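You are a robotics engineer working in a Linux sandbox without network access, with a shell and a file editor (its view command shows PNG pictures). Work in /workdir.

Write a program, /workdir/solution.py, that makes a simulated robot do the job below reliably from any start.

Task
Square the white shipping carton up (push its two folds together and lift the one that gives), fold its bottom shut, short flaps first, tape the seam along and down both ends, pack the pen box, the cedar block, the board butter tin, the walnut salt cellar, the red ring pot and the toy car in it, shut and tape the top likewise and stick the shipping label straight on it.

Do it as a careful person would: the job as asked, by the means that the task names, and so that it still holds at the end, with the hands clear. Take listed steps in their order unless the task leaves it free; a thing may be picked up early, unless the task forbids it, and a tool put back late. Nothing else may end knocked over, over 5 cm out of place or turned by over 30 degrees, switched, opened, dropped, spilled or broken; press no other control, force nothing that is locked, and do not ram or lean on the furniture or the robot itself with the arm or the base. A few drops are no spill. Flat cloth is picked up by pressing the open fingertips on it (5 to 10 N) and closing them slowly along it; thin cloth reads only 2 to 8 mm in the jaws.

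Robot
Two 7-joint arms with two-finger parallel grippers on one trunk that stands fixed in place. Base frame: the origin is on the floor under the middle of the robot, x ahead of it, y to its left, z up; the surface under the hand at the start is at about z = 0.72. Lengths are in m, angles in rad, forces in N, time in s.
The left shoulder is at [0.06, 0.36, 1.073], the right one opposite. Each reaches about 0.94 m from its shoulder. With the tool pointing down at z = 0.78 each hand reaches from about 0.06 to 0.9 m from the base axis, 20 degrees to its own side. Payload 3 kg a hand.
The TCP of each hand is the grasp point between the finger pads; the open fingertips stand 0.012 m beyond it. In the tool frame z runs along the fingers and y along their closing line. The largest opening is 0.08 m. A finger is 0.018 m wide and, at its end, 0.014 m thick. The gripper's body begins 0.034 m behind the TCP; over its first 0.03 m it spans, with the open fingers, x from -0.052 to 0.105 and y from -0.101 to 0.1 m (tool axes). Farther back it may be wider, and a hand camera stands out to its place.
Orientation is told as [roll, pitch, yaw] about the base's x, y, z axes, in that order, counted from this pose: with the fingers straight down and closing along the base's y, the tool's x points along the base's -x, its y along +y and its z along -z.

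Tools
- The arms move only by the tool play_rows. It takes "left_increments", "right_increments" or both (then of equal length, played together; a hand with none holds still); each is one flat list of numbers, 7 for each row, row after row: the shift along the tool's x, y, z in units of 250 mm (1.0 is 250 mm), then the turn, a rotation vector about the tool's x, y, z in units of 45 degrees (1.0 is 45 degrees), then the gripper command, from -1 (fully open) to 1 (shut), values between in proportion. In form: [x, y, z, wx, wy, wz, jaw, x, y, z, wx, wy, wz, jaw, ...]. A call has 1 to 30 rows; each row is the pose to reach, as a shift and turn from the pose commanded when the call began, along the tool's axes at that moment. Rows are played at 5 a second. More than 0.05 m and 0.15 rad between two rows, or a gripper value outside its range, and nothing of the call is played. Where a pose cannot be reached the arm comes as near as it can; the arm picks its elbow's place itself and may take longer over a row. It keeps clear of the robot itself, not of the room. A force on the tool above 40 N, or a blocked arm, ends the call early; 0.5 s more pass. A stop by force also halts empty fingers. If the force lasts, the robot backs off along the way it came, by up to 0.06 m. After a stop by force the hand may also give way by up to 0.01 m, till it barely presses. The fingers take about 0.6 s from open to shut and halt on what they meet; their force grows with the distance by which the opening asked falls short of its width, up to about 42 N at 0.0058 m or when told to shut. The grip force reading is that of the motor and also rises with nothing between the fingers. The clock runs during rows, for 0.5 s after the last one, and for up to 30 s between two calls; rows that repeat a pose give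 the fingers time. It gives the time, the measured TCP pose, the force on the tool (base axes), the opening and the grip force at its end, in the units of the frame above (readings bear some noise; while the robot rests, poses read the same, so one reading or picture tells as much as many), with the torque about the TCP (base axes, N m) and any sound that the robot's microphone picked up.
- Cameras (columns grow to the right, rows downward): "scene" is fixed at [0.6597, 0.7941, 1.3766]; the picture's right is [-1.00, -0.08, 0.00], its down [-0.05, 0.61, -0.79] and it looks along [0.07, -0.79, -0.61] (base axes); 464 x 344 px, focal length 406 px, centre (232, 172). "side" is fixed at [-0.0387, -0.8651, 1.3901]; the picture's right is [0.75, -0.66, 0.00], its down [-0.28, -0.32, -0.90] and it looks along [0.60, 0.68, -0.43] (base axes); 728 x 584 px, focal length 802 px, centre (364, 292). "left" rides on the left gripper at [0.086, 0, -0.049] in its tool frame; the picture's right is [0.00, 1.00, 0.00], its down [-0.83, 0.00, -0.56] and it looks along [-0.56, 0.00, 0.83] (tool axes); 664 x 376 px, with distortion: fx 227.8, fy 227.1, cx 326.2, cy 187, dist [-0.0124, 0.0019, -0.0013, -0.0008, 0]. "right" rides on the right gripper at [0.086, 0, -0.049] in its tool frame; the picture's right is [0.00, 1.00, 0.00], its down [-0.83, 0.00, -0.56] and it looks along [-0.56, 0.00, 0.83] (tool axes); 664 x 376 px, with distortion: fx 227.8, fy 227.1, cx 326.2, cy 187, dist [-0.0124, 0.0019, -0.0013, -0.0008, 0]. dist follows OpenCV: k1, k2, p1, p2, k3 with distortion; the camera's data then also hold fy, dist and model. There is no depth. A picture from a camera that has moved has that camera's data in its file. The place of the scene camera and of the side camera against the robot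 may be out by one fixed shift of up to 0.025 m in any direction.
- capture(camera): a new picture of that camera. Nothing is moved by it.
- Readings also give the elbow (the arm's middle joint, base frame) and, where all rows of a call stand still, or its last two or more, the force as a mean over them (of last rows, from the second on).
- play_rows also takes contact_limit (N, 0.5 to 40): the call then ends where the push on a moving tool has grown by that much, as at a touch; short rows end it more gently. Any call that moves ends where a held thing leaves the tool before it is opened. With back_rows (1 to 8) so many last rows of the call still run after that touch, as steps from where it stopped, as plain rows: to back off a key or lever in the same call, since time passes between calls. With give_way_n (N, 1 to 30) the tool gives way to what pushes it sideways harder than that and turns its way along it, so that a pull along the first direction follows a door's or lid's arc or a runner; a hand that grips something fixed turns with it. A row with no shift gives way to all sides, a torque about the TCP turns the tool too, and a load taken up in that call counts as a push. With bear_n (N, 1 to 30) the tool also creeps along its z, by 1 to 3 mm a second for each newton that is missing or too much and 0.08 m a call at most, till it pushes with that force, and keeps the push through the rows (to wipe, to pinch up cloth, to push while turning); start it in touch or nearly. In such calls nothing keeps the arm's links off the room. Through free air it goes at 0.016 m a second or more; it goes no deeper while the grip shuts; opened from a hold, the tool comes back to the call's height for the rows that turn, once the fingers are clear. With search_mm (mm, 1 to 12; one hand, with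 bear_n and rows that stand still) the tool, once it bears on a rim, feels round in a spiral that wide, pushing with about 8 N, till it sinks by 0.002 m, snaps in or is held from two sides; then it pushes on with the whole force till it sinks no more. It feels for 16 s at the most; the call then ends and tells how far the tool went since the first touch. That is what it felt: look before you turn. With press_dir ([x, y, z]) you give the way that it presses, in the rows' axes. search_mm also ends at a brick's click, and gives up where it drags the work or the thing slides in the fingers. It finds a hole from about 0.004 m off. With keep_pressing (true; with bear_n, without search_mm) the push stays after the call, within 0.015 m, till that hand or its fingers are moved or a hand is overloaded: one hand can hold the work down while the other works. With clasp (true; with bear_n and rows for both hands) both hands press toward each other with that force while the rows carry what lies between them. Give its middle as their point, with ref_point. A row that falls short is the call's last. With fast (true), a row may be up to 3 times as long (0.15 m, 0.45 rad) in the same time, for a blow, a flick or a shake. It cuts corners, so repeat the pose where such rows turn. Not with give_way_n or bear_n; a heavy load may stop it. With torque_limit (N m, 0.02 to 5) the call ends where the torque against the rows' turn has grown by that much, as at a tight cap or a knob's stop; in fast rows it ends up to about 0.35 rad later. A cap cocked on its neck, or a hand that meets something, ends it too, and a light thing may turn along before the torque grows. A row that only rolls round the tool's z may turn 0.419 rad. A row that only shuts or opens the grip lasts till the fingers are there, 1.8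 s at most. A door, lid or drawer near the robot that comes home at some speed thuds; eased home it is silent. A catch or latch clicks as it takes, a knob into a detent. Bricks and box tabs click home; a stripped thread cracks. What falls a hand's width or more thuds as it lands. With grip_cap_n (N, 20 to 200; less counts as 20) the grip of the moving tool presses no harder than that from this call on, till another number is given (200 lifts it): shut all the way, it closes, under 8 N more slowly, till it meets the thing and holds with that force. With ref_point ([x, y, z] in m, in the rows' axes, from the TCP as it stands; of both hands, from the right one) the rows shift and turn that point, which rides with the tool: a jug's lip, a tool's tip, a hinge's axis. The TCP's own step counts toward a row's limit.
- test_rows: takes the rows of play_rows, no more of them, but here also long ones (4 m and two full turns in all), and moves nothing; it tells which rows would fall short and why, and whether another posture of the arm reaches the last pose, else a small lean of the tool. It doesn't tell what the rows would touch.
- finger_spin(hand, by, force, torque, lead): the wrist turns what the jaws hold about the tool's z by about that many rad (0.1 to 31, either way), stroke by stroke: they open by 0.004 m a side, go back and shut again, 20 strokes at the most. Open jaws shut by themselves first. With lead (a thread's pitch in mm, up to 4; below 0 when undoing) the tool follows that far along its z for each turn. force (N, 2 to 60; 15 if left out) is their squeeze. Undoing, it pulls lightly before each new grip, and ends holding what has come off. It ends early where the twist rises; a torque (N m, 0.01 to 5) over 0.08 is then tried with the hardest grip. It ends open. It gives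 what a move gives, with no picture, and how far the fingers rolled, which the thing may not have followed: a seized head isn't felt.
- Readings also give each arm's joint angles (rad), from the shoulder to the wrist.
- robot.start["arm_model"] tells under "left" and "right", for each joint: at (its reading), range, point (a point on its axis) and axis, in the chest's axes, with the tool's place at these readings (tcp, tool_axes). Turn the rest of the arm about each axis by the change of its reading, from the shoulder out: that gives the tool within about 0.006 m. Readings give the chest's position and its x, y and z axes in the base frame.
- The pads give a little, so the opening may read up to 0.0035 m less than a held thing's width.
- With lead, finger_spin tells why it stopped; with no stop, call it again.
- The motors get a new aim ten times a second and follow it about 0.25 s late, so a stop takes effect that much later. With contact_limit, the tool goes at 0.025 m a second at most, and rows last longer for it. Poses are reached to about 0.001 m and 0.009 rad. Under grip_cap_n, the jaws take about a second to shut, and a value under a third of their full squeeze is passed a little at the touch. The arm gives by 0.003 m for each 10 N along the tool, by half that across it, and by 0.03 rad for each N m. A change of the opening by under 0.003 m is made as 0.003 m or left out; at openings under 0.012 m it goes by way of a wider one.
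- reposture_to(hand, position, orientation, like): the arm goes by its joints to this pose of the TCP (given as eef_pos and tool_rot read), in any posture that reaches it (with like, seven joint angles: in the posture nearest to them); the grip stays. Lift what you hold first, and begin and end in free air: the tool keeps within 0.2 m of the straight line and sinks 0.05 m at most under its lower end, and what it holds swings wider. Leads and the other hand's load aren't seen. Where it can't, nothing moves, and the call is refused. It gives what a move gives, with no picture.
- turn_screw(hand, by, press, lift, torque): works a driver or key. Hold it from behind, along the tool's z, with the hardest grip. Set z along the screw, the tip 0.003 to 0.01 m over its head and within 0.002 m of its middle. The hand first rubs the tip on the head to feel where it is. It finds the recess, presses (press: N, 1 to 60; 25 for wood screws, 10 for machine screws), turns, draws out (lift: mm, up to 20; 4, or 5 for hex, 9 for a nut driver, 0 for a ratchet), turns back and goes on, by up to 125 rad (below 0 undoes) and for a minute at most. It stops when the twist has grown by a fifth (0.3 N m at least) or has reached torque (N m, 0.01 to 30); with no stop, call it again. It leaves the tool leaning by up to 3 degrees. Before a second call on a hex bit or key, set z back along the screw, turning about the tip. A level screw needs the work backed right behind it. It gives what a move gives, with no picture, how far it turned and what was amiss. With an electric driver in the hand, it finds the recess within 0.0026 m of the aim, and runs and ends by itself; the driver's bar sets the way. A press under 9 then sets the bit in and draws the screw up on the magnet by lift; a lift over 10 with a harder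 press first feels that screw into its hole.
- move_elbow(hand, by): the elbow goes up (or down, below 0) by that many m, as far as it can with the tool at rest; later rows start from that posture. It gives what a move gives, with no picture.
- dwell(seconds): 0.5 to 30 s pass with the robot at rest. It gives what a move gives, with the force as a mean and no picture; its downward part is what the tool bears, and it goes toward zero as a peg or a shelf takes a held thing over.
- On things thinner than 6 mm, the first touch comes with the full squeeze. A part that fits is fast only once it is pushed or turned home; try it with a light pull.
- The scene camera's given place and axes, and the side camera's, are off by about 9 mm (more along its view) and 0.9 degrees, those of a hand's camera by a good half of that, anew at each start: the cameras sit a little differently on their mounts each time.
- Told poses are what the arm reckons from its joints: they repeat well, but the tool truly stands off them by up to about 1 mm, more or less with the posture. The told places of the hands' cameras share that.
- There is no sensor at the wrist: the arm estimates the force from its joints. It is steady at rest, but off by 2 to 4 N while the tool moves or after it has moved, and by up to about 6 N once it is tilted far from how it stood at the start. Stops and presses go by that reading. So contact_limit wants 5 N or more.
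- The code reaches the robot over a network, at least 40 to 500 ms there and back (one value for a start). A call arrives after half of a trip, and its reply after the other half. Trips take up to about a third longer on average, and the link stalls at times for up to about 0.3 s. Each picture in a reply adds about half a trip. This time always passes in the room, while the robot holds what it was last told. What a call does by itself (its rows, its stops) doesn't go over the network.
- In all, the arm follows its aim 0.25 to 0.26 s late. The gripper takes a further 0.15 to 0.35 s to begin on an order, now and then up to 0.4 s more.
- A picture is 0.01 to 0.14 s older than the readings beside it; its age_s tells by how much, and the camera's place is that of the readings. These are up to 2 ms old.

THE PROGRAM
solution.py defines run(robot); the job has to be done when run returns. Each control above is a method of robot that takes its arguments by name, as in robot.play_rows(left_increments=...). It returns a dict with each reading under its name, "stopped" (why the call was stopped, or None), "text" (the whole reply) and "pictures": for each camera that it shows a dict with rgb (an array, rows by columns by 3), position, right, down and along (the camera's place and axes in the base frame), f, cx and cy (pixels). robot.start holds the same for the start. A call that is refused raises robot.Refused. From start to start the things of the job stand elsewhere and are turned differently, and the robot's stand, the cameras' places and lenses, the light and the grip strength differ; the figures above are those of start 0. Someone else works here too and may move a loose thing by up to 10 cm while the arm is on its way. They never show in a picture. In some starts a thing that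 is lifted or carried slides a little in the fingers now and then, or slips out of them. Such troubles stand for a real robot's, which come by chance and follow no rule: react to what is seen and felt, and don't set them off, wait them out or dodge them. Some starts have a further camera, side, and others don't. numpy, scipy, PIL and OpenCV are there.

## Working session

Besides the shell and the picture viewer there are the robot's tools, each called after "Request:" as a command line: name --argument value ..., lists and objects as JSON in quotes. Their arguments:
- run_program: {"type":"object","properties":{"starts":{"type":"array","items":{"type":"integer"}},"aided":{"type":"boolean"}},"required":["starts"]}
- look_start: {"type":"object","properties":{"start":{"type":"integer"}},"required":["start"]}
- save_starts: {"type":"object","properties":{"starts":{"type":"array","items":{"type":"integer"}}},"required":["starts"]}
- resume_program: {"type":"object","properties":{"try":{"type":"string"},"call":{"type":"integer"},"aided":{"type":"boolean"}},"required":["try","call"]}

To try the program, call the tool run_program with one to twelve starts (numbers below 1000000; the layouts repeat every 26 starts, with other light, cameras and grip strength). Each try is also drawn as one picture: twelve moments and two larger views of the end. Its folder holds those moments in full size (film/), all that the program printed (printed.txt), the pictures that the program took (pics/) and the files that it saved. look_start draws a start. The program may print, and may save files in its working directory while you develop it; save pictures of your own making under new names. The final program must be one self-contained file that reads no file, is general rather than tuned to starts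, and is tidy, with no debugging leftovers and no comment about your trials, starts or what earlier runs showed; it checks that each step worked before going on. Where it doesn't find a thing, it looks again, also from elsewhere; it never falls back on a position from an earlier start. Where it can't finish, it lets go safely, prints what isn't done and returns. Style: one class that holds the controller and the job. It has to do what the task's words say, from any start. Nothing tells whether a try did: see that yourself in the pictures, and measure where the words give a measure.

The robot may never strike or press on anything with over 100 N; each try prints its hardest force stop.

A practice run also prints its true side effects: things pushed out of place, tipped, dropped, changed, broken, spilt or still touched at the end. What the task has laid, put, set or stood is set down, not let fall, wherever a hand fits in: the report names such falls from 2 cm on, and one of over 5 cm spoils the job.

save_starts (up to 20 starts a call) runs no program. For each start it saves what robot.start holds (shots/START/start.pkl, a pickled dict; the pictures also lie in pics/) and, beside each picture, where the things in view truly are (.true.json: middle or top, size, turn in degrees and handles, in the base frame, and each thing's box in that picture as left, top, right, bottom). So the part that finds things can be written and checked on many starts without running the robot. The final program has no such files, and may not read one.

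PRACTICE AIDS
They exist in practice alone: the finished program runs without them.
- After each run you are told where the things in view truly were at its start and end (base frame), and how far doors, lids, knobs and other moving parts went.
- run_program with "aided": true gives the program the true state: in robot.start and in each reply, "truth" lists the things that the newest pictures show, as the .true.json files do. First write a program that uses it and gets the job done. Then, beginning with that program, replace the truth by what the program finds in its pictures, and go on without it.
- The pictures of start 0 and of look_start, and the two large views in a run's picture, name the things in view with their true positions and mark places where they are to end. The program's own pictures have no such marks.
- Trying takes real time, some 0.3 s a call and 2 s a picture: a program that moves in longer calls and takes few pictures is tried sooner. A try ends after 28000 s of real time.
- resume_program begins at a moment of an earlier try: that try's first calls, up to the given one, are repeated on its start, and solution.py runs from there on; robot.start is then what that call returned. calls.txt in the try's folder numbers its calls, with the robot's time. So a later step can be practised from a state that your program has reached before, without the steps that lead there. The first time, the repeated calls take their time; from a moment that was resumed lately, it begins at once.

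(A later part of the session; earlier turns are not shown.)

Request:
run_program --starts '[52,53,54,55,56,57,58,59,60,61,62,63]' --aided true

```text
start 52: the program ran to its end; ended at 1300 s after 577 calls; force stops 0; side effects: none; picture: runs/074_start52/film.png
truly, at the start (base frame, m): white shipping carton middle [0.688, -0.039, 0.722], turned -82.0 degrees; pen box middle [0.887, 0.225, 0.747], turned -89.0 degrees; white shipping carton inside top [0.644, -0.046, 0.808], turned -82.0 degrees; cedar block middle [0.72, 0.181, 0.746], turned -93.0 degrees; board butter tin middle [0.805, 0.273, 0.748], turned -90.0 degrees; walnut salt cellar middle [0.805, 0.179, 0.753], turned -90.0 degrees; red ring pot middle [0.72, 0.275, 0.752], turned -90.0 degrees; toy car middle [0.645, 0.225, 0.752], turned -86.0 degrees; shipping label middle [0.928, -0.305, 0.795], turned -91.0 degrees; order board middle [0.765, 0.225, 0.727], turned -90.0 degrees; white shipping carton back bottom flap middle [0.619, -0.221, 0.732], turned to 0.0 degrees (shut 90.0, open 0.0); white shipping carton front bottom flap middle [0.595, -0.052, 0.722], turned to 0.0 degrees (shut 90.0, open 0.0); white shipping carton right bottom flap middle [0.628, -0.255, 0.725], turned to -0.0 degrees (shut 90.0, open 0.0); white shipping carton left bottom flap middle [0.594, -0.017, 0.729], turned to 0.0 degrees (shut 90.0, open 0.0); white shipping carton back wall middle [0.712, -0.208, 0.732], turned to 178.0 degrees (shut 90.0, open 0.0); white shipping carton right wall middle [0.717, -0.243, 0.725], turned to 2.0 degrees (shut 90.0, open 0.0)
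truly, at the end (base frame, m): white shipping carton middle [0.677, -0.086, 0.772], turned -175.0 degrees; pen box middle [0.586, -0.013, 0.739], turned -72.0 degrees; white shipping carton inside top [0.669, 0.0, 0.728], turned -175.0 degrees; cedar block middle [0.765, 0.044, 0.738], turned -85.0 degrees; board butter tin middle [0.711, 0.031, 0.74], turned -88.0 degrees; walnut salt cellar middle [0.756, -0.022, 0.746], turned -83.0 degrees; red ring pot middle [0.681, -0.028, 0.741], turned -85.0 degrees; toy car middle [0.641, 0.018, 0.743], turned -84.0 degrees; shipping label middle [0.661, 0.042, 0.825], turned -84.0 degrees; white shipping carton back top flap middle [0.665, 0.044, 0.823], turned to 90.1 degrees (shut 90.0, open 0.0); white shipping carton back wall middle [0.661, 0.087, 0.772], turned to 90.2 degrees (shut 90.0, open 0.0); white shipping carton right top flap middle [0.591, -0.006, 0.819], turned to 89.9 degrees (shut 90.0, open 0.0); red tape gun middle [0.752, -0.466, 0.749], turned 4.0 degrees; white shipping carton right wall middle [0.548, -0.01, 0.772], turned to 89.8 degrees (shut 90.0, open 0.0); order board middle [0.765, 0.225, 0.727], turned -90.0 degrees; white shipping carton front top flap middle [0.673, -0.043, 0.823], turned to 90.1 degrees (shut 90.0, open 0.0)
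truly, parts that move: white shipping carton back bottom flap turns from 90 (shut) to 0 (open) degrees: 0 at the start, -0.7 to 90.3 on the way, 90 at the end; white shipping carton front bottom flap turns from 90 (shut) to 0 (open) degrees: 0 at the start, -1.9 to 90.3 on the way, 90 at the end; white shipping carton right bottom flap turns from 90 (shut) to 0 (open) degrees: -0 at the start, -0 to 124.1 on the way, 89.7 at the end; white shipping carton left bottom flap turns from 90 (shut) to 0 (open) degrees: 0 at the start, -0.2 to 123.2 on the way, 89.7 at the end; white shipping carton back wall turns from 90 (shut) to 0 (open) degrees: 178 at the start, 45 to 178 on the way, 90.2 at the end; white shipping carton right wall turns from 90 (shut) to 0 (open) degrees: 2 at the start, 2 to 135 on the way, 89.8 at the end; white shipping carton left wall turns from 90 (shut) to 0 (open) degrees: 2 at the start, 2 to 91.6 on the way, 89.8 at the end; white shipping carton left top flap turns from 90 (shut) to 0 (open) degrees: 0 at the start, -1.4 to 122.8 on the way, 89.9 at the end
The job is done.
== end call=577 t=1299 real=1922

start 53: the program ran to its end; ended at 1439 s after 692 calls; force stops 0; side effects: none; picture: runs/074_start53/film.png
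truly, at the start (base frame, m): white shipping carton middle [0.728, -0.021, 0.722], turned -104.0 degrees; pen box middle [0.925, 0.225, 0.747], turned -89.0 degrees; white shipping carton inside top [0.685, -0.01, 0.808], turned -104.0 degrees; cedar block middle [0.758, 0.182, 0.746], turned -93.0 degrees; board butter tin middle [0.843, 0.273, 0.748], turned -90.0 degrees; walnut salt cellar middle [0.843, 0.179, 0.753], turned -90.0 degrees; red ring pot middle [0.758, 0.276, 0.752], turned -90.0 degrees; toy car middle [0.683, 0.227, 0.752], turned -86.0 degrees; shipping label middle [0.926, -0.286, 0.795], turned -102.0 degrees; white shipping carton back bottom flap middle [0.596, -0.162, 0.732], turned to 0.0 degrees (shut 90.0, open 0.0); white shipping carton right bottom flap middle [0.591, -0.197, 0.725], turned to -0.0 degrees (shut 90.0, open 0.0); white shipping carton back wall middle [0.687, -0.185, 0.732], turned to 178.0 degrees (shut 90.0, open 0.0); white shipping carton front bottom flap middle [0.637, 0.002, 0.722], turned to 0.0 degrees (shut 90.0, open 0.0); white shipping carton right wall middle [0.678, -0.22, 0.725], turned to 2.0 degrees (shut 90.0, open 0.0); order board middle [0.803, 0.226, 0.727], turned -90.0 degrees; white shipping carton left bottom flap middle [0.65, 0.036, 0.729], turned to 0.0 degrees (shut 90.0, open 0.0)
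truly, at the end (base frame, m): white shipping carton middle [0.676, -0.087, 0.772], turned -175.0 degrees; pen box middle [0.584, -0.013, 0.739], turned -74.0 degrees; white shipping carton inside top [0.669, 0.0, 0.728], turned -175.0 degrees; cedar block middle [0.765, 0.043, 0.738], turned -85.0 degrees; board butter tin middle [0.718, 0.029, 0.74], turned -93.0 degrees; walnut salt cellar middle [0.754, -0.024, 0.746], turned -131.0 degrees; red ring pot middle [0.68, -0.03, 0.741], turned -86.0 degrees; toy car middle [0.64, 0.024, 0.743], turned -85.0 degrees; shipping label middle [0.658, 0.041, 0.825], turned -85.0 degrees; white shipping carton back top flap middle [0.666, 0.043, 0.823], turned to 90.2 degrees (shut 90.0, open 0.0); white shipping carton back wall middle [0.662, 0.086, 0.772], turned to 90.1 degrees (shut 90.0, open 0.0); white shipping carton right top flap middle [0.591, -0.007, 0.819], turned to 89.9 degrees (shut 90.0, open 0.0); white shipping carton right wall middle [0.548, -0.01, 0.772], turned to 89.9 degrees (shut 90.0, open 0.0); red tape gun middle [0.768, -0.481, 0.749], turned -8.0 degrees; white shipping carton front top flap middle [0.673, -0.044, 0.823], turned to 90.1 degrees (shut 90.0, open 0.0); white shipping carton left top flap middle [0.748, 0.006, 0.819], turned to 89.9 degrees (shut 90.0, open 0.0)
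truly, parts that move: white shipping carton back bottom flap turns from 90 (shut) to 0 (open) degrees: 0 at the start, -0.2 to 90.3 on the way, 90 at the end; white shipping carton right bottom flap turns from 90 (shut) to 0 (open) degrees: -0 at the start, -0 to 123.6 on the way, 89.7 at the end; white shipping carton back wall turns from 90 (shut) to 0 (open) degrees: 178 at the start, 45.2 to 178 on the way, 90.1 at the end; white shipping carton front bottom flap turns from 90 (shut) to 0 (open) degrees: 0 at the start, -1.1 to 90.3 on the way, 90 at the end; white shipping carton right wall turns from 90 (shut) to 0 (open) degrees: 2 at the start, 2 to 134.8 on the way, 89.9 at the end; white shipping carton left bottom flap turns from 90 (shut) to 0 (open) degrees: 0 at the start, -0.2 to 124.5 on the way, 89.7 at the end; white shipping carton left wall turns from 90 (shut) to 0 (open) degrees: 2 at the start, 2 to 91.1 on the way, 89.9 at the end; white shipping carton right top flap turns from 90 (shut) to 0 (open) degrees: -0 at the start, -0.7 to 122.7 on the way, 89.9 at the end
While trying to pack the pen box: the walnut salt cellar is not where it was seen
-- 11 pack the pen box: 2 tries, call 328
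HEARD 580 tape the top thud
While trying to tape the top: stopped in row 5 (right hand): the held thing left the tool; the commanded pose is now the measured one
The job is done.
== end call=692 t=1439 real=2072

start 54: the program ran to its end; ended at 1098 s after 574 calls; force stops 0; side effects: none; picture: runs/074_start54/film.png
truly, at the start (base frame, m): white shipping carton middle [0.719, -0.033, 0.722], turned -90.0 degrees; pen box middle [0.887, 0.225, 0.747], turned -89.0 degrees; white shipping carton inside top [0.674, -0.033, 0.808], turned -90.0 degrees; cedar block middle [0.72, 0.181, 0.746], turned -93.0 degrees; board butter tin middle [0.805, 0.273, 0.748], turned -90.0 degrees; walnut salt cellar middle [0.805, 0.179, 0.753], turned -90.0 degrees; red ring pot middle [0.72, 0.275, 0.752], turned -90.0 degrees; toy car middle [0.645, 0.225, 0.752], turned -86.0 degrees; shipping label middle [0.941, -0.307, 0.795], turned -88.0 degrees; white shipping carton back bottom flap middle [0.625, -0.203, 0.732], turned to 0.0 degrees (shut 90.0, open 0.0); white shipping carton right bottom flap middle [0.629, -0.238, 0.725], turned to -0.0 degrees (shut 90.0, open 0.0); white shipping carton front bottom flap middle [0.625, -0.033, 0.722], turned to 0.0 degrees (shut 90.0, open 0.0); white shipping carton back wall middle [0.719, -0.203, 0.732], turned to 178.0 degrees (shut 90.0, open 0.0); white shipping carton left bottom flap middle [0.629, 0.002, 0.729], turned to 0.0 degrees (shut 90.0, open 0.0); white shipping carton right wall middle [0.719, -0.238, 0.725], turned to 2.0 degrees (shut 90.0, open 0.0); order board middle [0.765, 0.225, 0.727], turned -90.0 degrees
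truly, at the end (base frame, m): white shipping carton middle [0.676, -0.086, 0.772], turned -175.0 degrees; pen box middle [0.582, -0.01, 0.739], turned -74.0 degrees; white shipping carton inside top [0.668, 0.001, 0.728], turned -175.0 degrees; cedar block middle [0.762, 0.057, 0.738], turned -84.0 degrees; board butter tin middle [0.713, 0.036, 0.74], turned -83.0 degrees; walnut salt cellar middle [0.757, -0.025, 0.746], turned -94.0 degrees; red ring pot middle [0.682, -0.03, 0.741], turned -85.0 degrees; toy car middle [0.638, 0.026, 0.743], turned -85.0 degrees; shipping label middle [0.662, 0.042, 0.825], turned -85.0 degrees; white shipping carton back top flap middle [0.664, 0.044, 0.823], turned to 90.2 degrees (shut 90.0, open 0.0); white shipping carton back wall middle [0.66, 0.087, 0.772], turned to 90.2 degrees (shut 90.0, open 0.0); white shipping carton right top flap middle [0.59, -0.006, 0.819], turned to 89.9 degrees (shut 90.0, open 0.0); white shipping carton right wall middle [0.547, -0.01, 0.772], turned to 89.8 degrees (shut 90.0, open 0.0); order board middle [0.765, 0.225, 0.727], turned -90.0 degrees; white shipping carton left top flap middle [0.746, 0.008, 0.819], turned to 89.9 degrees (shut 90.0, open 0.0); white shipping carton front top flap middle [0.672, -0.043, 0.823], turned to 90.2 degrees (shut 90.0, open 0.0)
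truly, parts that move: white shipping carton back bottom flap turns from 90 (shut) to 0 (open) degrees: 0 at the start, -0.2 to 90.3 on the way, 90 at the end; white shipping carton right bottom flap turns from 90 (shut) to 0 (open) degrees: -0 at the start, -0 to 124.4 on the way, 89.7 at the end; white shipping carton front bottom flap turns from 90 (shut) to 0 (open) degrees: 0 at the start, -1.6 to 90.3 on the way, 90 at the end; white shipping carton back wall turns from 90 (shut) to 0 (open) degrees: 178 at the start, 45.1 to 178 on the way, 90.2 at the end; white shipping carton left bottom flap turns from 90 (shut) to 0 (open) degrees: 0 at the start, -0.2 to 122.8 on the way, 89.7 at the end; white shipping carton right wall turns from 90 (shut) to 0 (open) degrees: 2 at the start, 2 to 134.9 on the way, 89.8 at the end; white shipping carton left wall turns from 90 (shut) to 0 (open) degrees: 2 at the start, 2 to 91.1 on the way, 89.8 at the end; white shipping carton right top flap turns from 90 (shut) to 0 (open) degrees: -0 at the start, -0 to 121.9 on the way, 89.9 at the end
The job is done.
== end call=574 t=1098 real=1706

start 55: the program ran to its end; ended at 1526 s after 735 calls; force stops 1, the hardest at 58 N; side effects: red ring pot was let fall 3 cm into its place; picture: runs/074_start55/film.png
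truly, at the start (base frame, m): white shipping carton middle [0.686, -0.066, 0.722], turned -79.0 degrees; pen box middle [0.908, 0.206, 0.747], turned -97.0 degrees; white shipping carton inside top [0.642, -0.074, 0.808], turned -79.0 degrees; cedar block middle [0.736, 0.185, 0.746], turned -101.0 degrees; board butter tin middle [0.833, 0.265, 0.748], turned -98.0 degrees; walnut salt cellar middle [0.82, 0.172, 0.753], turned -98.0 degrees; red ring pot middle [0.749, 0.278, 0.752], turned -98.0 degrees; toy car middle [0.668, 0.239, 0.752], turned -94.0 degrees; shipping label middle [0.952, -0.303, 0.795], turned -85.0 degrees; white shipping carton back bottom flap middle [0.625, -0.25, 0.732], turned to 0.0 degrees (shut 90.0, open 0.0); order board middle [0.787, 0.223, 0.727], turned -98.0 degrees; white shipping carton back wall middle [0.717, -0.233, 0.732], turned to 178.0 degrees (shut 90.0, open 0.0); white shipping carton right bottom flap middle [0.635, -0.284, 0.725], turned to -0.0 degrees (shut 90.0, open 0.0); white shipping carton right wall middle [0.724, -0.267, 0.725], turned to 2.0 degrees (shut 90.0, open 0.0); white shipping carton back top flap middle [0.81, -0.215, 0.732], turned to 0.0 degrees (shut 90.0, open 0.0); white shipping carton right top flap middle [0.812, -0.251, 0.725], turned to -0.0 degrees (shut 90.0, open 0.0)
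truly, at the end (base frame, m): white shipping carton middle [0.678, -0.086, 0.772], turned -175.0 degrees; pen box middle [0.599, -0.013, 0.739], turned -62.0 degrees; white shipping carton inside top [0.671, 0.0, 0.728], turned -175.0 degrees; cedar block middle [0.763, 0.039, 0.738], turned -84.0 degrees; board butter tin middle [0.717, 0.029, 0.74], turned -99.0 degrees; walnut salt cellar middle [0.736, -0.026, 0.746], turned -151.0 degrees; red ring pot middle [0.682, -0.029, 0.741], turned -138.0 degrees; toy car middle [0.644, 0.02, 0.743], turned -84.0 degrees; shipping label middle [0.659, 0.043, 0.825], turned -85.0 degrees; white shipping carton back top flap middle [0.667, 0.044, 0.823], turned to 90.2 degrees (shut 90.0, open 0.0); white shipping carton back wall middle [0.663, 0.087, 0.772], turned to 90.2 degrees (shut 90.0, open 0.0); white shipping carton right top flap middle [0.592, -0.006, 0.819], turned to 89.9 degrees (shut 90.0, open 0.0); white shipping carton right wall middle [0.549, -0.01, 0.772], turned to 89.8 degrees (shut 90.0, open 0.0); red tape gun middle [0.763, -0.462, 0.749], turned 7.0 degrees; white shipping carton front top flap middle [0.674, -0.043, 0.823], turned to 90.2 degrees (shut 90.0, open 0.0); white shipping carton left top flap middle [0.749, 0.007, 0.819], turned to 89.9 degrees (shut 90.0, open 0.0)
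truly, parts that move: white shipping carton back bottom flap turns from 90 (shut) to 0 (open) degrees: 0 at the start, -0.3 to 90.3 on the way, 90 at the end; white shipping carton back wall turns from 90 (shut) to 0 (open) degrees: 178 at the start, 45 to 178 on the way, 90.2 at the end; white shipping carton right bottom flap turns from 90 (shut) to 0 (open) degrees: -0 at the start, -0.2 to 123.3 on the way, 89.7 at the end; white shipping carton right wall turns from 90 (shut) to 0 (open) degrees: 2 at the start, 2 to 135 on the way, 89.8 at the end; white shipping carton back top flap turns from 90 (shut) to 0 (open) degrees: 0 at the start, -0.7 to 90.3 on the way, 90.2 at the end; white shipping carton right top flap turns from 90 (shut) to 0 (open) degrees: -0 at the start, -1.5 to 123.5 on the way, 89.9 at the end; white shipping carton left wall turns from 90 (shut) to 0 (open) degrees: 2 at the start, 2 to 90.7 on the way, 89.8 at the end; white shipping carton left bottom flap turns from 90 (shut) to 0 (open) degrees: 0 at the start, 0 to 122.9 on the way, 89.7 at the end
While trying to pack the pen box: stopped in row 2 (left hand): the held thing left the tool; the commanded pose is now the measured one
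-- 11 pack the pen box: 2 tries, call 332
While trying to pack the walnut salt cellar: stopped in row 4 (left hand): the force on the tool passed its limit at 58 N (the readings are from after the stop); the commanded pose is now the measured
-- 15 pack the red ring pot: 2 tries, call 474
While trying to tape the top: stopped in row 5 (right hand): the held thing left the tool; the commanded pose is now the measured one
-- 22 tape the top: 2 tries, call 671
The job is done.
== end call=735 t=1526 real=2196

start 56: the program ran to its end; ended at 1246 s after 574 calls; force stops 0; side effects: none; picture: runs/074_start56/film.png
truly, at the start (base frame, m): white shipping carton middle [0.721, -0.053, 0.722], turned -92.0 degrees; pen box middle [0.887, 0.225, 0.747], turned -89.0 degrees; white shipping carton inside top [0.677, -0.051, 0.808], turned -92.0 degrees; cedar block middle [0.72, 0.181, 0.746], turned -93.0 degrees; board butter tin middle [0.805, 0.273, 0.748], turned -90.0 degrees; walnut salt cellar middle [0.805, 0.179, 0.753], turned -90.0 degrees; red ring pot middle [0.72, 0.275, 0.752], turned -90.0 degrees; toy car middle [0.645, 0.225, 0.752], turned -86.0 degrees; shipping label middle [0.951, -0.301, 0.795], turned -86.0 degrees; white shipping carton back bottom flap middle [0.621, -0.218, 0.732], turned to 0.0 degrees (shut 90.0, open 0.0); white shipping carton right bottom flap middle [0.623, -0.254, 0.725], turned to -0.0 degrees (shut 90.0, open 0.0); white shipping carton back wall middle [0.714, -0.222, 0.732], turned to 178.0 degrees (shut 90.0, open 0.0); white shipping carton right wall middle [0.713, -0.258, 0.725], turned to 2.0 degrees (shut 90.0, open 0.0); white shipping carton front bottom flap middle [0.628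, -0.049, 0.722], turned to 0.0 degrees (shut 90.0, open 0.0); white shipping carton left bottom flap middle [0.633, -0.014, 0.729], turned to 0.0 degrees (shut 90.0, open 0.0); white shipping carton back top flap middle [0.808, -0.226, 0.732], turned to 0.0 degrees (shut 90.0, open 0.0)
truly, at the end (base frame, m): white shipping carton middle [0.677, -0.086, 0.772], turned -175.0 degrees; pen box middle [0.587, -0.015, 0.739], turned -71.0 degrees; white shipping carton inside top [0.669, 0.0, 0.728], turned -175.0 degrees; cedar block middle [0.764, 0.04, 0.738], turned -85.0 degrees; board butter tin middle [0.717, 0.032, 0.74], turned -79.0 degrees; walnut salt cellar middle [0.758, -0.024, 0.746], turned -91.0 degrees; red ring pot middle [0.683, -0.029, 0.741], turned -85.0 degrees; toy car middle [0.639, 0.022, 0.743], turned -85.0 degrees; shipping label middle [0.659, 0.041, 0.825], turned -85.0 degrees; white shipping carton back top flap middle [0.665, 0.044, 0.823], turned to 90.1 degrees (shut 90.0, open 0.0); white shipping carton back wall middle [0.661, 0.087, 0.772], turned to 90.2 degrees (shut 90.0, open 0.0); white shipping carton right top flap middle [0.591, -0.007, 0.819], turned to 89.9 degrees (shut 90.0, open 0.0); white shipping carton right wall middle [0.548, -0.011, 0.772], turned to 89.8 degrees (shut 90.0, open 0.0); order board middle [0.765, 0.225, 0.727], turned -90.0 degrees; white shipping carton front top flap middle [0.673, -0.043, 0.823], turned to 90.1 degrees (shut 90.0, open 0.0); white shipping carton left top flap middle [0.747, 0.007, 0.819], turned to 89.9 degrees (shut 90.0, open 0.0)
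truly, parts that move: white shipping carton back bottom flap turns from 90 (shut) to 0 (open) degrees: 0 at the start, -0.2 to 90.3 on the way, 90 at the end; white shipping carton right bottom flap turns from 90 (shut) to 0 (open) degrees: -0 at the start, -0 to 123.3 on the way, 89.7 at the end; white shipping carton back wall turns from 90 (shut) to 0 (open) degrees: 178 at the start, 45.1 to 178 on the way, 90.2 at the end; white shipping carton right wall turns from 90 (shut) to 0 (open) degrees: 2 at the start, 2 to 134.9 on the way, 89.8 at the end; white shipping carton front bottom flap turns from 90 (shut) to 0 (open) degrees: 0 at the start, -0.5 to 90.3 on the way, 90 at the end; white shipping carton left bottom flap turns from 90 (shut) to 0 (open) degrees: 0 at the start, -0.2 to 124.4 on the way, 89.7 at the end; white shipping carton back top flap turns from 90 (shut) to 0 (open) degrees: 0 at the start, -0.2 to 90.3 on the way, 90.1 at the end; white shipping carton left wall turns from 90 (shut) to 0 (open) degrees: 2 at the start, 2 to 90.7 on the way, 89.8 at the end
The job is done.
== end call=574 t=1246 real=1862

start 57: the program ran to its end; ended at 1587 s after 712 calls; force stops 0; side effects: red ring pot was let fall 3 cm into its place; picture: runs/074_start57/film.png
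truly, at the start (base frame, m): white shipping carton middle [0.683, -0.055, 0.722], turned -77.0 degrees; pen box middle [0.929, 0.218, 0.747], turned -93.0 degrees; white shipping carton inside top [0.639, -0.066, 0.808], turned -77.0 degrees; cedar block middle [0.759, 0.184, 0.746], turned -97.0 degrees; board butter tin middle [0.85, 0.271, 0.748], turned -94.0 degrees; walnut salt cellar middle [0.844, 0.177, 0.753], turned -94.0 degrees; red ring pot middle [0.765, 0.278, 0.752], turned -94.0 degrees; toy car middle [0.687, 0.233, 0.752], turned -90.0 degrees; shipping label middle [0.933, -0.254, 0.795], turned -111.0 degrees; white shipping carton back bottom flap middle [0.63, -0.242, 0.732], turned to 0.0 degrees (shut 90.0, open 0.0); white shipping carton right bottom flap middle [0.641, -0.275, 0.725], turned to -0.0 degrees (shut 90.0, open 0.0); white shipping carton back wall middle [0.721, -0.221, 0.732], turned to 178.0 degrees (shut 90.0, open 0.0); white shipping carton right wall middle [0.729, -0.255, 0.725], turned to 2.0 degrees (shut 90.0, open 0.0); white shipping carton front bottom flap middle [0.591, -0.077, 0.722], turned to 0.0 degrees (shut 90.0, open 0.0); white shipping carton left bottom flap middle [0.587, -0.042, 0.729], turned to 0.0 degrees (shut 90.0, open 0.0); white shipping carton back top flap middle [0.812, -0.2, 0.732], turned to 0.0 degrees (shut 90.0, open 0.0)
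truly, at the end (base frame, m): white shipping carton middle [0.676, -0.087, 0.772], turned -175.0 degrees; pen box middle [0.581, -0.01, 0.739], turned -76.0 degrees; white shipping carton inside top [0.669, 0.0, 0.728], turned -175.0 degrees; cedar block middle [0.762, 0.042, 0.738], turned -83.0 degrees; board butter tin middle [0.716, 0.034, 0.74], turned -39.0 degrees; walnut salt cellar middle [0.74, -0.028, 0.746], turned -132.0 degrees; red ring pot middle [0.683, -0.031, 0.741], turned -134.0 degrees; toy car middle [0.639, 0.023, 0.743], turned -85.0 degrees; shipping label middle [0.66, 0.041, 0.825], turned -86.0 degrees; white shipping carton back top flap middle [0.665, 0.043, 0.823], turned to 90.2 degrees (shut 90.0, open 0.0); white shipping carton back wall middle [0.661, 0.086, 0.772], turned to 90.2 degrees (shut 90.0, open 0.0); white shipping carton right top flap middle [0.59, -0.007, 0.819], turned to 89.9 degrees (shut 90.0, open 0.0); white shipping carton right wall middle [0.547, -0.01, 0.772], turned to 89.8 degrees (shut 90.0, open 0.0); red tape gun middle [0.782, -0.46, 0.749], turned 6.0 degrees; white shipping carton front top flap middle [0.673, -0.044, 0.823], turned to 90.2 degrees (shut 90.0, open 0.0); white shipping carton left top flap middle [0.747, 0.006, 0.819], turned to 89.9 degrees (shut 90.0, open 0.0)
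truly, parts that move: white shipping carton back bottom flap turns from 90 (shut) to 0 (open) degrees: 0 at the start, -0.1 to 90.3 on the way, 90 at the end; white shipping carton right bottom flap turns from 90 (shut) to 0 (open) degrees: -0 at the start, -0 to 123.9 on the way, 89.7 at the end; white shipping carton back wall turns from 90 (shut) to 0 (open) degrees: 178 at the start, 45.1 to 178 on the way, 90.2 at the end; white shipping carton right wall turns from 90 (shut) to 0 (open) degrees: 2 at the start, 2 to 134.9 on the way, 89.8 at the end; white shipping carton front bottom flap turns from 90 (shut) to 0 (open) degrees: 0 at the start, -0.3 to 90.3 on the way, 90 at the end; white shipping carton left bottom flap turns from 90 (shut) to 0 (open) degrees: 0 at the start, -0.1 to 123.1 on the way, 89.7 at the end; white shipping carton back top flap turns from 90 (shut) to 0 (open) degrees: 0 at the start, -0.2 to 90.3 on the way, 90.2 at the end; white shipping carton left wall turns from 90 (shut) to 0 (open) degrees: 2 at the start, 2 to 90 on the way, 89.8 at the end
While trying to pack the pen box: the fingers do not get round the cedar block
-- 11 pack the pen box: 2 tries, call 367
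-- 15 pack the red ring pot: 2 tries, call 508
The job is done.
== end call=712 t=1587 real=2257

start 58: the program ran to its end; ended at 1136 s after 577 calls; force stops 0; side effects: none; picture: runs/074_start58/film.png
truly, at the start (base frame, m): white shipping carton middle [0.723, -0.068, 0.722], turned -90.0 degrees; pen box middle [0.86, 0.21, 0.747], turned -94.0 degrees; white shipping carton inside top [0.679, -0.068, 0.808], turned -90.0 degrees; cedar block middle [0.69, 0.182, 0.746], turned -98.0 degrees; board butter tin middle [0.783, 0.266, 0.748], turned -95.0 degrees; walnut salt cellar middle [0.774, 0.172, 0.753], turned -95.0 degrees; red ring pot middle [0.699, 0.276, 0.752], turned -95.0 degrees; toy car middle [0.619, 0.233, 0.752], turned -91.0 degrees; shipping label middle [0.927, -0.316, 0.795], turned -89.0 degrees; white shipping carton back bottom flap middle [0.629, -0.238, 0.732], turned to 0.0 degrees (shut 90.0, open 0.0); white shipping carton front bottom flap middle [0.63, -0.068, 0.722], turned to 0.0 degrees (shut 90.0, open 0.0); white shipping carton right bottom flap middle [0.633, -0.273, 0.725], turned to -0.0 degrees (shut 90.0, open 0.0); order board middle [0.739, 0.222, 0.727], turned -95.0 degrees; white shipping carton left bottom flap middle [0.634, -0.033, 0.729], turned to 0.0 degrees (shut 90.0, open 0.0); white shipping carton back wall middle [0.723, -0.238, 0.732], turned to 178.0 degrees (shut 90.0, open 0.0); white shipping carton right wall middle [0.723, -0.273, 0.725], turned to 2.0 degrees (shut 90.0, open 0.0)
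truly, at the end (base frame, m): white shipping carton middle [0.676, -0.086, 0.772], turned -175.0 degrees; pen box middle [0.584, -0.011, 0.739], turned -72.0 degrees; white shipping carton inside top [0.668, 0.0, 0.728], turned -175.0 degrees; cedar block middle [0.76, 0.049, 0.738], turned -81.0 degrees; board butter tin middle [0.714, 0.036, 0.74], turned -99.0 degrees; walnut salt cellar middle [0.757, -0.023, 0.746], turned -93.0 degrees; red ring pot middle [0.682, -0.027, 0.741], turned -90.0 degrees; toy car middle [0.638, 0.029, 0.743], turned -84.0 degrees; shipping label middle [0.659, 0.041, 0.825], turned -84.0 degrees; white shipping carton back top flap middle [0.663, 0.044, 0.823], turned to 90.2 degrees (shut 90.0, open 0.0); white shipping carton back wall middle [0.659, 0.087, 0.772], turned to 90.2 degrees (shut 90.0, open 0.0); white shipping carton right top flap middle [0.589, -0.007, 0.819], turned to 89.9 degrees (shut 90.0, open 0.0); order board middle [0.739, 0.222, 0.727], turned -95.0 degrees; white shipping carton right wall middle [0.546, -0.011, 0.772], turned to 89.8 degrees (shut 90.0, open 0.0); white shipping carton left top flap middle [0.746, 0.008, 0.819], turned to 89.9 degrees (shut 90.0, open 0.0); white shipping carton front top flap middle [0.672, -0.043, 0.823], turned to 90.2 degrees (shut 90.0, open 0.0)
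truly, parts that move: white shipping carton back bottom flap turns from 90 (shut) to 0 (open) degrees: 0 at the start, -0.6 to 90.3 on the way, 90 at the end; white shipping carton front bottom flap turns from 90 (shut) to 0 (open) degrees: 0 at the start, -0.6 to 90.3 on the way, 90 at the end; white shipping carton right bottom flap turns from 90 (shut) to 0 (open) degrees: -0 at the start, -0 to 123.9 on the way, 89.7 at the end; white shipping carton left bottom flap turns from 90 (shut) to 0 (open) degrees: 0 at the start, 0 to 123.4 on the way, 89.7 at the end; white shipping carton back wall turns from 90 (shut) to 0 (open) degrees: 178 at the start, 45.1 to 178 on the way, 90.2 at the end; white shipping carton right wall turns from 90 (shut) to 0 (open) degrees: 2 at the start, 2 to 134.9 on the way, 89.8 at the end; white shipping carton left wall turns from 90 (shut) to 0 (open) degrees: 2 at the start, 2 to 90.9 on the way, 89.8 at the end; white shipping carton right top flap turns from 90 (shut) to 0 (open) degrees: -0 at the start, -0 to 122.5 on the way, 89.9 at the end
The job is done.
== end call=577 t=1136 real=1731

start 59: the program ran to its end; ended at 1071 s after 582 calls; force stops 0; side effects: none; picture: runs/074_start59/film.png
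truly, at the start (base frame, m): white shipping carton middle [0.69, -0.063, 0.722], turned -90.0 degrees; pen box middle [0.887, 0.225, 0.747], turned -89.0 degrees; white shipping carton inside top [0.645, -0.063, 0.808], turned -90.0 degrees; cedar block middle [0.72, 0.181, 0.746], turned -93.0 degrees; board butter tin middle [0.805, 0.273, 0.748], turned -90.0 degrees; walnut salt cellar middle [0.805, 0.179, 0.753], turned -90.0 degrees; red ring pot middle [0.72, 0.275, 0.752], turned -90.0 degrees; toy car middle [0.645, 0.225, 0.752], turned -86.0 degrees; shipping label middle [0.949, -0.261, 0.795], turned -87.0 degrees; white shipping carton back bottom flap middle [0.595, -0.232, 0.732], turned to 0.0 degrees (shut 90.0, open 0.0); white shipping carton right bottom flap middle [0.599, -0.267, 0.725], turned to -0.0 degrees (shut 90.0, open 0.0); order board middle [0.765, 0.225, 0.727], turned -90.0 degrees; white shipping carton back wall middle [0.689, -0.233, 0.732], turned to 178.0 degrees (shut 90.0, open 0.0); white shipping carton right wall middle [0.689, -0.268, 0.725], turned to 2.0 degrees (shut 90.0, open 0.0); white shipping carton front bottom flap middle [0.596, -0.062, 0.722], turned to 0.0 degrees (shut 90.0, open 0.0); white shipping carton left bottom flap middle [0.6, -0.027, 0.729], turned to 0.0 degrees (shut 90.0, open 0.0)
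truly, at the end (base frame, m): white shipping carton middle [0.676, -0.087, 0.772], turned -174.0 degrees; pen box middle [0.583, -0.016, 0.739], turned -72.0 degrees; white shipping carton inside top [0.667, 0.0, 0.728], turned -174.0 degrees; cedar block middle [0.762, 0.043, 0.738], turned -84.0 degrees; board butter tin middle [0.709, 0.031, 0.74], turned -87.0 degrees; walnut salt cellar middle [0.755, -0.025, 0.746], turned -94.0 degrees; red ring pot middle [0.68, -0.03, 0.741], turned -85.0 degrees; toy car middle [0.636, 0.021, 0.743], turned -84.0 degrees; shipping label middle [0.657, 0.038, 0.825], turned -84.0 degrees; white shipping carton back top flap middle [0.662, 0.043, 0.823], turned to 90.2 degrees (shut 90.0, open 0.0); white shipping carton back wall middle [0.658, 0.086, 0.772], turned to 90.2 degrees (shut 90.0, open 0.0); white shipping carton right top flap middle [0.588, -0.008, 0.819], turned to 89.9 degrees (shut 90.0, open 0.0); red tape gun middle [0.752, -0.456, 0.749], turned -2.0 degrees; white shipping carton right wall middle [0.545, -0.013, 0.772], turned to 89.8 degrees (shut 90.0, open 0.0); order board middle [0.765, 0.225, 0.727], turned -90.0 degrees; white shipping carton left top flap middle [0.745, 0.008, 0.819], turned to 89.9 degrees (shut 90.0, open 0.0)
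truly, parts that move: white shipping carton back bottom flap turns from 90 (shut) to 0 (open) degrees: 0 at the start, -0.7 to 90.3 on the way, 90 at the end; white shipping carton right bottom flap turns from 90 (shut) to 0 (open) degrees: -0 at the start, -0 to 124.5 on the way, 89.7 at the end; white shipping carton back wall turns from 90 (shut) to 0 (open) degrees: 178 at the start, 45 to 178 on the way, 90.2 at the end; white shipping carton right wall turns from 90 (shut) to 0 (open) degrees: 2 at the start, 2 to 135 on the way, 89.8 at the end; white shipping carton front bottom flap turns from 90 (shut) to 0 (open) degrees: 0 at the start, -0.6 to 90.3 on the way, 90 at the end; white shipping carton left bottom flap turns from 90 (shut) to 0 (open) degrees: 0 at the start, -0.4 to 122.9 on the way, 89.7 at the end; white shipping carton left wall turns from 90 (shut) to 0 (open) degrees: 2 at the start, 2 to 90 on the way, 89.8 at the end; white shipping carton back top flap turns from 90 (shut) to 0 (open) degrees: 0 at the start, 0 to 90.3 on the way, 90.2 at the end
The job is done.
== end call=582 t=1071 real=1648

start 60: the program ran to its end; ended at 1445 s after 652 calls; force stops 0; side effects: none; picture: runs/074_start60/film.png
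truly, at the start (base frame, m): white shipping carton middle [0.733, -0.043, 0.722], turned -88.0 degrees; pen box middle [0.924, 0.21, 0.747], turned -97.0 degrees; white shipping carton inside top [0.688, -0.045, 0.808], turned -88.0 degrees; cedar block middle [0.752, 0.191, 0.746], turned -101.0 degrees; board butter tin middle [0.849, 0.27, 0.748], turned -98.0 degrees; walnut salt cellar middle [0.836, 0.177, 0.753], turned -98.0 degrees; red ring pot middle [0.766, 0.284, 0.752], turned -98.0 degrees; toy car middle [0.684, 0.246, 0.752], turned -94.0 degrees; shipping label middle [0.94, -0.288, 0.795], turned -87.0 degrees; white shipping carton back bottom flap middle [0.644, -0.216, 0.732], turned to 0.0 degrees (shut 90.0, open 0.0); white shipping carton right bottom flap middle [0.649, -0.251, 0.725], turned to -0.0 degrees (shut 90.0, open 0.0); white shipping carton back wall middle [0.738, -0.213, 0.732], turned to 178.0 degrees (shut 90.0, open 0.0); white shipping carton front bottom flap middle [0.639, -0.046, 0.722], turned to 0.0 degrees (shut 90.0, open 0.0); white shipping carton left bottom flap middle [0.642, -0.011, 0.729], turned to 0.0 degrees (shut 90.0, open 0.0); white shipping carton right wall middle [0.739, -0.249, 0.725], turned to 2.0 degrees (shut 90.0, open 0.0); white shipping carton left wall middle [0.731, -0.008, 0.729], turned to 2.0 degrees (shut 90.0, open 0.0)
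truly, at the end (base frame, m): white shipping carton middle [0.677, -0.086, 0.772], turned -175.0 degrees; pen box middle [0.581, -0.01, 0.739], turned -77.0 degrees; white shipping carton inside top [0.67, 0.0, 0.728], turned -175.0 degrees; cedar block middle [0.765, 0.048, 0.738], turned -85.0 degrees; board butter tin middle [0.718, 0.033, 0.74], turned -100.0 degrees; walnut salt cellar middle [0.761, -0.025, 0.746], turned -96.0 degrees; red ring pot middle [0.683, -0.03, 0.741], turned -94.0 degrees; toy car middle [0.64, 0.027, 0.743], turned -85.0 degrees; shipping label middle [0.664, 0.041, 0.825], turned -85.0 degrees; white shipping carton back top flap middle [0.666, 0.044, 0.823], turned to 90.1 degrees (shut 90.0, open 0.0); white shipping carton back wall middle [0.662, 0.087, 0.772], turned to 90.3 degrees (shut 90.0, open 0.0); white shipping carton right top flap middle [0.591, -0.006, 0.819], turned to 89.9 degrees (shut 90.0, open 0.0); white shipping carton right wall middle [0.548, -0.009, 0.772], turned to 89.7 degrees (shut 90.0, open 0.0); white shipping carton front top flap middle [0.674, -0.043, 0.823], turned to 90.0 degrees (shut 90.0, open 0.0); white shipping carton left top flap middle [0.748, 0.007, 0.819], turned to 89.9 degrees (shut 90.0, open 0.0); white shipping carton back bottom flap middle [0.666, 0.044, 0.722], turned to 90.0 degrees (shut 90.0, open 0.0)
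truly, parts that move: white shipping carton back bottom flap turns from 90 (shut) to 0 (open) degrees: 0 at the start, -0.4 to 90.3 on the way, 90 at the end; white shipping carton right bottom flap turns from 90 (shut) to 0 (open) degrees: -0 at the start, -0 to 124.3 on the way, 89.7 at the end; white shipping carton back wall turns from 90 (shut) to 0 (open) degrees: 178 at the start, 45.5 to 178 on the way, 90.3 at the end; white shipping carton front bottom flap turns from 90 (shut) to 0 (open) degrees: 0 at the start, -1.5 to 90.3 on the way, 90 at the end; white shipping carton left bottom flap turns from 90 (shut) to 0 (open) degrees: 0 at the start, -0.2 to 122.7 on the way, 89.7 at the end; white shipping carton right wall turns from 90 (shut) to 0 (open) degrees: 2 at the start, 2 to 134.5 on the way, 89.7 at the end; white shipping carton left wall turns from 90 (shut) to 0 (open) degrees: 2 at the start, 2 to 91.2 on the way, 89.7 at the end; white shipping carton left top flap turns from 90 (shut) to 0 (open) degrees: 0 at the start, -1.1 to 122.1 on the way, 89.9 at the end
While trying to pack the cedar block: stopped in row 1 (left hand): the held thing left the tool; the commanded pose is now the measured one
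-- 12 pack the cedar block: 2 tries, call 358
The job is done.
== end call=652 t=1445 real=2081

start 61: the program ran to its end; ended at 1179 s after 608 calls; force stops 0; side effects: none; picture: runs/074_start61/film.png
truly, at the start (base frame, m): white shipping carton middle [0.74, -0.035, 0.722], turned -90.0 degrees; pen box middle [0.887, 0.225, 0.747], turned -89.0 degrees; white shipping carton inside top [0.695, -0.035, 0.808], turned -90.0 degrees; cedar block middle [0.72, 0.181, 0.746], turned -93.0 degrees; board butter tin middle [0.805, 0.273, 0.748], turned -90.0 degrees; walnut salt cellar middle [0.805, 0.179, 0.753], turned -90.0 degrees; red ring pot middle [0.72, 0.275, 0.752], turned -90.0 degrees; toy car middle [0.645, 0.225, 0.752], turned -86.0 degrees; shipping label middle [0.924, -0.32, 0.795], turned -90.0 degrees; white shipping carton back bottom flap middle [0.646, -0.205, 0.732], turned to 0.0 degrees (shut 90.0, open 0.0); white shipping carton right bottom flap middle [0.65, -0.24, 0.725], turned to -0.0 degrees (shut 90.0, open 0.0); white shipping carton front bottom flap middle [0.646, -0.035, 0.722], turned to 0.0 degrees (shut 90.0, open 0.0); white shipping carton back wall middle [0.74, -0.205, 0.732], turned to 178.0 degrees (shut 90.0, open 0.0); order board middle [0.765, 0.225, 0.727], turned -90.0 degrees; white shipping carton left bottom flap middle [0.65, 0.0, 0.729], turned to 0.0 degrees (shut 90.0, open 0.0); white shipping carton left wall middle [0.74, 0.0, 0.729], turned to 2.0 degrees (shut 90.0, open 0.0)
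truly, at the end (base frame, m): white shipping carton middle [0.677, -0.087, 0.772], turned -176.0 degrees; pen box middle [0.582, -0.009, 0.739], turned -77.0 degrees; white shipping carton inside top [0.671, -0.001, 0.728], turned -176.0 degrees; cedar block middle [0.766, 0.052, 0.738], turned -86.0 degrees; board butter tin middle [0.719, 0.033, 0.74], turned -84.0 degrees; walnut salt cellar middle [0.76, -0.025, 0.746], turned -78.0 degrees; red ring pot middle [0.684, -0.031, 0.741], turned -87.0 degrees; toy car middle [0.642, 0.025, 0.743], turned -86.0 degrees; shipping label middle [0.924, -0.32, 0.795], turned -90.0 degrees; white shipping carton back top flap middle [0.668, 0.043, 0.823], turned to 90.2 degrees (shut 90.0, open 0.0); white shipping carton back wall middle [0.665, 0.086, 0.772], turned to 90.1 degrees (shut 90.0, open 0.0); white shipping carton right top flap middle [0.592, -0.006, 0.819], turned to 90.0 degrees (shut 90.0, open 0.0); white shipping carton right wall middle [0.549, -0.009, 0.772], turned to 89.9 degrees (shut 90.0, open 0.0); order board middle [0.765, 0.225, 0.727], turned -90.0 degrees; red tape gun middle [0.777, -0.449, 0.749], turned 0.0 degrees; white shipping carton front top flap middle [0.674, -0.044, 0.823], turned to 90.2 degrees (shut 90.0, open 0.0)
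truly, parts that move: white shipping carton back bottom flap turns from 90 (shut) to 0 (open) degrees: 0 at the start, -1 to 90.3 on the way, 90 at the end; white shipping carton right bottom flap turns from 90 (shut) to 0 (open) degrees: -0 at the start, -0 to 124.6 on the way, 89.7 at the end; white shipping carton front bottom flap turns from 90 (shut) to 0 (open) degrees: 0 at the start, -1.1 to 90.3 on the way, 90 at the end; white shipping carton back wall turns from 90 (shut) to 0 (open) degrees: 178 at the start, 45 to 178 on the way, 90.1 at the end; white shipping carton left bottom flap turns from 90 (shut) to 0 (open) degrees: 0 at the start, -0.1 to 124.5 on the way, 89.7 at the end; white shipping carton left wall turns from 90 (shut) to 0 (open) degrees: 2 at the start, 2 to 90.5 on the way, 89.9 at the end; white shipping carton left top flap turns from 90 (shut) to 0 (open) degrees: 0 at the start, -1.7 to 122.6 on the way, 89.9 at the end; white shipping carton right wall turns from 90 (shut) to 0 (open) degrees: 2 at the start, 2 to 135 on the way, 89.9 at the end
While trying to stick the label on: the right hand fell short by 0.126 m and 107 degrees
While trying to stick the label on: the right hand fell short by 0.126 m and 107 degrees
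While trying to stick the label on: the right hand fell short by 0.126 m and 107 degrees
While trying to stick the label on: the right hand fell short by 0.126 m and 107 degrees
While trying to stick the label on: the right hand fell short by 0.123 m and 103 degrees
-- 25 stick the label on: 5 tries, call 603
Not done: stick the label on; wipe the label down.
== end call=608 t=1179 real=1670

start 62: the program ran to its end; ended at 1193 s after 575 calls; force stops 0; side effects: none; picture: runs/074_start62/film.png
truly, at the start (base frame, m): white shipping carton middle [0.74, -0.035, 0.722], turned -90.0 degrees; pen box middle [0.887, 0.225, 0.747], turned -89.0 degrees; white shipping carton inside top [0.695, -0.035, 0.808], turned -90.0 degrees; cedar block middle [0.72, 0.181, 0.746], turned -93.0 degrees; board butter tin middle [0.805, 0.273, 0.748], turned -90.0 degrees; walnut salt cellar middle [0.805, 0.179, 0.753], turned -90.0 degrees; red ring pot middle [0.72, 0.275, 0.752], turned -90.0 degrees; toy car middle [0.645, 0.225, 0.752], turned -86.0 degrees; shipping label middle [0.924, -0.32, 0.795], turned -90.0 degrees; white shipping carton back bottom flap middle [0.646, -0.205, 0.732], turned to 0.0 degrees (shut 90.0, open 0.0); white shipping carton right bottom flap middle [0.65, -0.24, 0.725], turned to -0.0 degrees (shut 90.0, open 0.0); white shipping carton back wall middle [0.74, -0.205, 0.732], turned to 178.0 degrees (shut 90.0, open 0.0); white shipping carton front bottom flap middle [0.646, -0.035, 0.722], turned to 0.0 degrees (shut 90.0, open 0.0); white shipping carton back top flap middle [0.834, -0.205, 0.732], turned to 0.0 degrees (shut 90.0, open 0.0); red tape gun middle [0.77, -0.45, 0.749], turned 0.0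 degrees; white shipping carton left bottom flap middle [0.65, 0.0, 0.729], turned to 0.0 degrees (shut 90.0, open 0.0)
truly, at the end (base frame, m): white shipping carton middle [0.676, -0.086, 0.772], turned -175.0 degrees; pen box middle [0.583, -0.013, 0.739], turned -75.0 degrees; white shipping carton inside top [0.669, 0.0, 0.728], turned -175.0 degrees; cedar block middle [0.765, 0.04, 0.738], turned -85.0 degrees; board butter tin middle [0.709, 0.03, 0.74], turned -80.0 degrees; walnut salt cellar middle [0.756, -0.024, 0.746], turned -76.0 degrees; red ring pot middle [0.681, -0.031, 0.741], turned -86.0 degrees; toy car middle [0.641, 0.022, 0.743], turned -86.0 degrees; shipping label middle [0.66, 0.041, 0.825], turned -85.0 degrees; white shipping carton back top flap middle [0.665, 0.044, 0.823], turned to 90.2 degrees (shut 90.0, open 0.0); white shipping carton back wall middle [0.662, 0.087, 0.772], turned to 90.2 degrees (shut 90.0, open 0.0); white shipping carton right top flap middle [0.591, -0.006, 0.819], turned to 89.9 degrees (shut 90.0, open 0.0); white shipping carton right wall middle [0.548, -0.01, 0.772], turned to 89.8 degrees (shut 90.0, open 0.0); order board middle [0.765, 0.225, 0.727], turned -90.0 degrees; red tape gun middle [0.779, -0.448, 0.749], turned 0.0 degrees; white shipping carton front top flap middle [0.673, -0.043, 0.823], turned to 90.2 degrees (shut 90.0, open 0.0)
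truly, parts that move: white shipping carton back bottom flap turns from 90 (shut) to 0 (open) degrees: 0 at the start, -0.5 to 90.3 on the way, 90 at the end; white shipping carton right bottom flap turns from 90 (shut) to 0 (open) degrees: -0 at the start, -0 to 124.4 on the way, 89.7 at the end; white shipping carton back wall turns from 90 (shut) to 0 (open) degrees: 178 at the start, 45.1 to 178 on the way, 90.2 at the end; white shipping carton front bottom flap turns from 90 (shut) to 0 (open) degrees: 0 at the start, -0.1 to 90.3 on the way, 90 at the end; white shipping carton back top flap turns from 90 (shut) to 0 (open) degrees: 0 at the start, 0 to 90.3 on the way, 90.2 at the end; white shipping carton left bottom flap turns from 90 (shut) to 0 (open) degrees: 0 at the start, -0.1 to 123.3 on the way, 89.7 at the end; white shipping carton left wall turns from 90 (shut) to 0 (open) degrees: 2 at the start, 2 to 90.6 on the way, 89.8 at the end; white shipping carton left top flap turns from 90 (shut) to 0 (open) degrees: 0 at the start, -1.2 to 123 on the way, 89.9 at the end
The job is done.
== end call=575 t=1193 real=1799

start 63: the program ran to its end; ended at 1198 s after 588 calls; force stops 0; side effects: none; picture: runs/074_start63/film.png
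truly, at the start (base frame, m): white shipping carton middle [0.74, -0.035, 0.722], turned -90.0 degrees; pen box middle [0.887, 0.225, 0.747], turned -89.0 degrees; white shipping carton inside top [0.695, -0.035, 0.808], turned -90.0 degrees; cedar block middle [0.72, 0.181, 0.746], turned -93.0 degrees; board butter tin middle [0.805, 0.273, 0.748], turned -90.0 degrees; walnut salt cellar middle [0.805, 0.179, 0.753], turned -90.0 degrees; red ring pot middle [0.72, 0.275, 0.752], turned -90.0 degrees; toy car middle [0.645, 0.225, 0.752], turned -86.0 degrees; shipping label middle [0.924, -0.32, 0.795], turned -90.0 degrees; white shipping carton back bottom flap middle [0.646, -0.205, 0.732], turned to 0.0 degrees (shut 90.0, open 0.0); white shipping carton right bottom flap middle [0.65, -0.24, 0.725], turned to -0.0 degrees (shut 90.0, open 0.0); order board middle [0.765, 0.225, 0.727], turned -90.0 degrees; white shipping carton back wall middle [0.74, -0.205, 0.732], turned to 178.0 degrees (shut 90.0, open 0.0); white shipping carton front bottom flap middle [0.646, -0.035, 0.722], turned to 0.0 degrees (shut 90.0, open 0.0); white shipping carton left bottom flap middle [0.65, 0.0, 0.729], turned to 0.0 degrees (shut 90.0, open 0.0); white shipping carton left wall middle [0.74, 0.0, 0.729], turned to 2.0 degrees (shut 90.0, open 0.0)
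truly, at the end (base frame, m): white shipping carton middle [0.675, -0.086, 0.772], turned -175.0 degrees; pen box middle [0.587, -0.014, 0.739], turned -70.0 degrees; white shipping carton inside top [0.668, 0.0, 0.728], turned -175.0 degrees; cedar block middle [0.764, 0.041, 0.738], turned -85.0 degrees; board butter tin middle [0.705, 0.03, 0.74], turned -86.0 degrees; walnut salt cellar middle [0.758, -0.026, 0.746], turned -90.0 degrees; red ring pot middle [0.681, -0.03, 0.741], turned -86.0 degrees; toy car middle [0.641, 0.023, 0.743], turned -85.0 degrees; shipping label middle [0.658, 0.042, 0.825], turned -85.0 degrees; white shipping carton back top flap middle [0.664, 0.044, 0.823], turned to 90.2 degrees (shut 90.0, open 0.0); white shipping carton back wall middle [0.661, 0.087, 0.772], turned to 90.2 degrees (shut 90.0, open 0.0); white shipping carton right top flap middle [0.59, -0.006, 0.819], turned to 89.9 degrees (shut 90.0, open 0.0); white shipping carton right wall middle [0.547, -0.01, 0.772], turned to 89.8 degrees (shut 90.0, open 0.0); order board middle [0.765, 0.225, 0.727], turned -90.0 degrees; red tape gun middle [0.783, -0.449, 0.749], turned 0.0 degrees; white shipping carton front top flap middle [0.672, -0.043, 0.823], turned to 90.1 degrees (shut 90.0, open 0.0)
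truly, parts that move: white shipping carton back bottom flap turns from 90 (shut) to 0 (open) degrees: 0 at the start, -0.6 to 90.3 on the way, 90 at the end; white shipping carton right bottom flap turns from 90 (shut) to 0 (open) degrees: -0 at the start, -0 to 123.8 on the way, 89.7 at the end; white shipping carton back wall turns from 90 (shut) to 0 (open) degrees: 178 at the start, 45.1 to 178 on the way, 90.2 at the end; white shipping carton front bottom flap turns from 90 (shut) to 0 (open) degrees: 0 at the start, -0.7 to 90.3 on the way, 90 at the end; white shipping carton left bottom flap turns from 90 (shut) to 0 (open) degrees: 0 at the start, -0.2 to 123.5 on the way, 89.7 at the end; white shipping carton left wall turns from 90 (shut) to 0 (open) degrees: 2 at the start, 2 to 90.7 on the way, 89.8 at the end; white shipping carton left top flap turns from 90 (shut) to 0 (open) degrees: 0 at the start, -1.6 to 123.6 on the way, 89.9 at the end; white shipping carton right wall turns from 90 (shut) to 0 (open) degrees: 2 at the start, 2 to 134.9 on the way, 89.8 at the end
While trying to stick the label on: the right hand fell short by 0.129 m and 108 degrees
-- 25 stick the label on: 2 tries, call 587
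The job is done.
== end call=588 t=1198 real=1814
```

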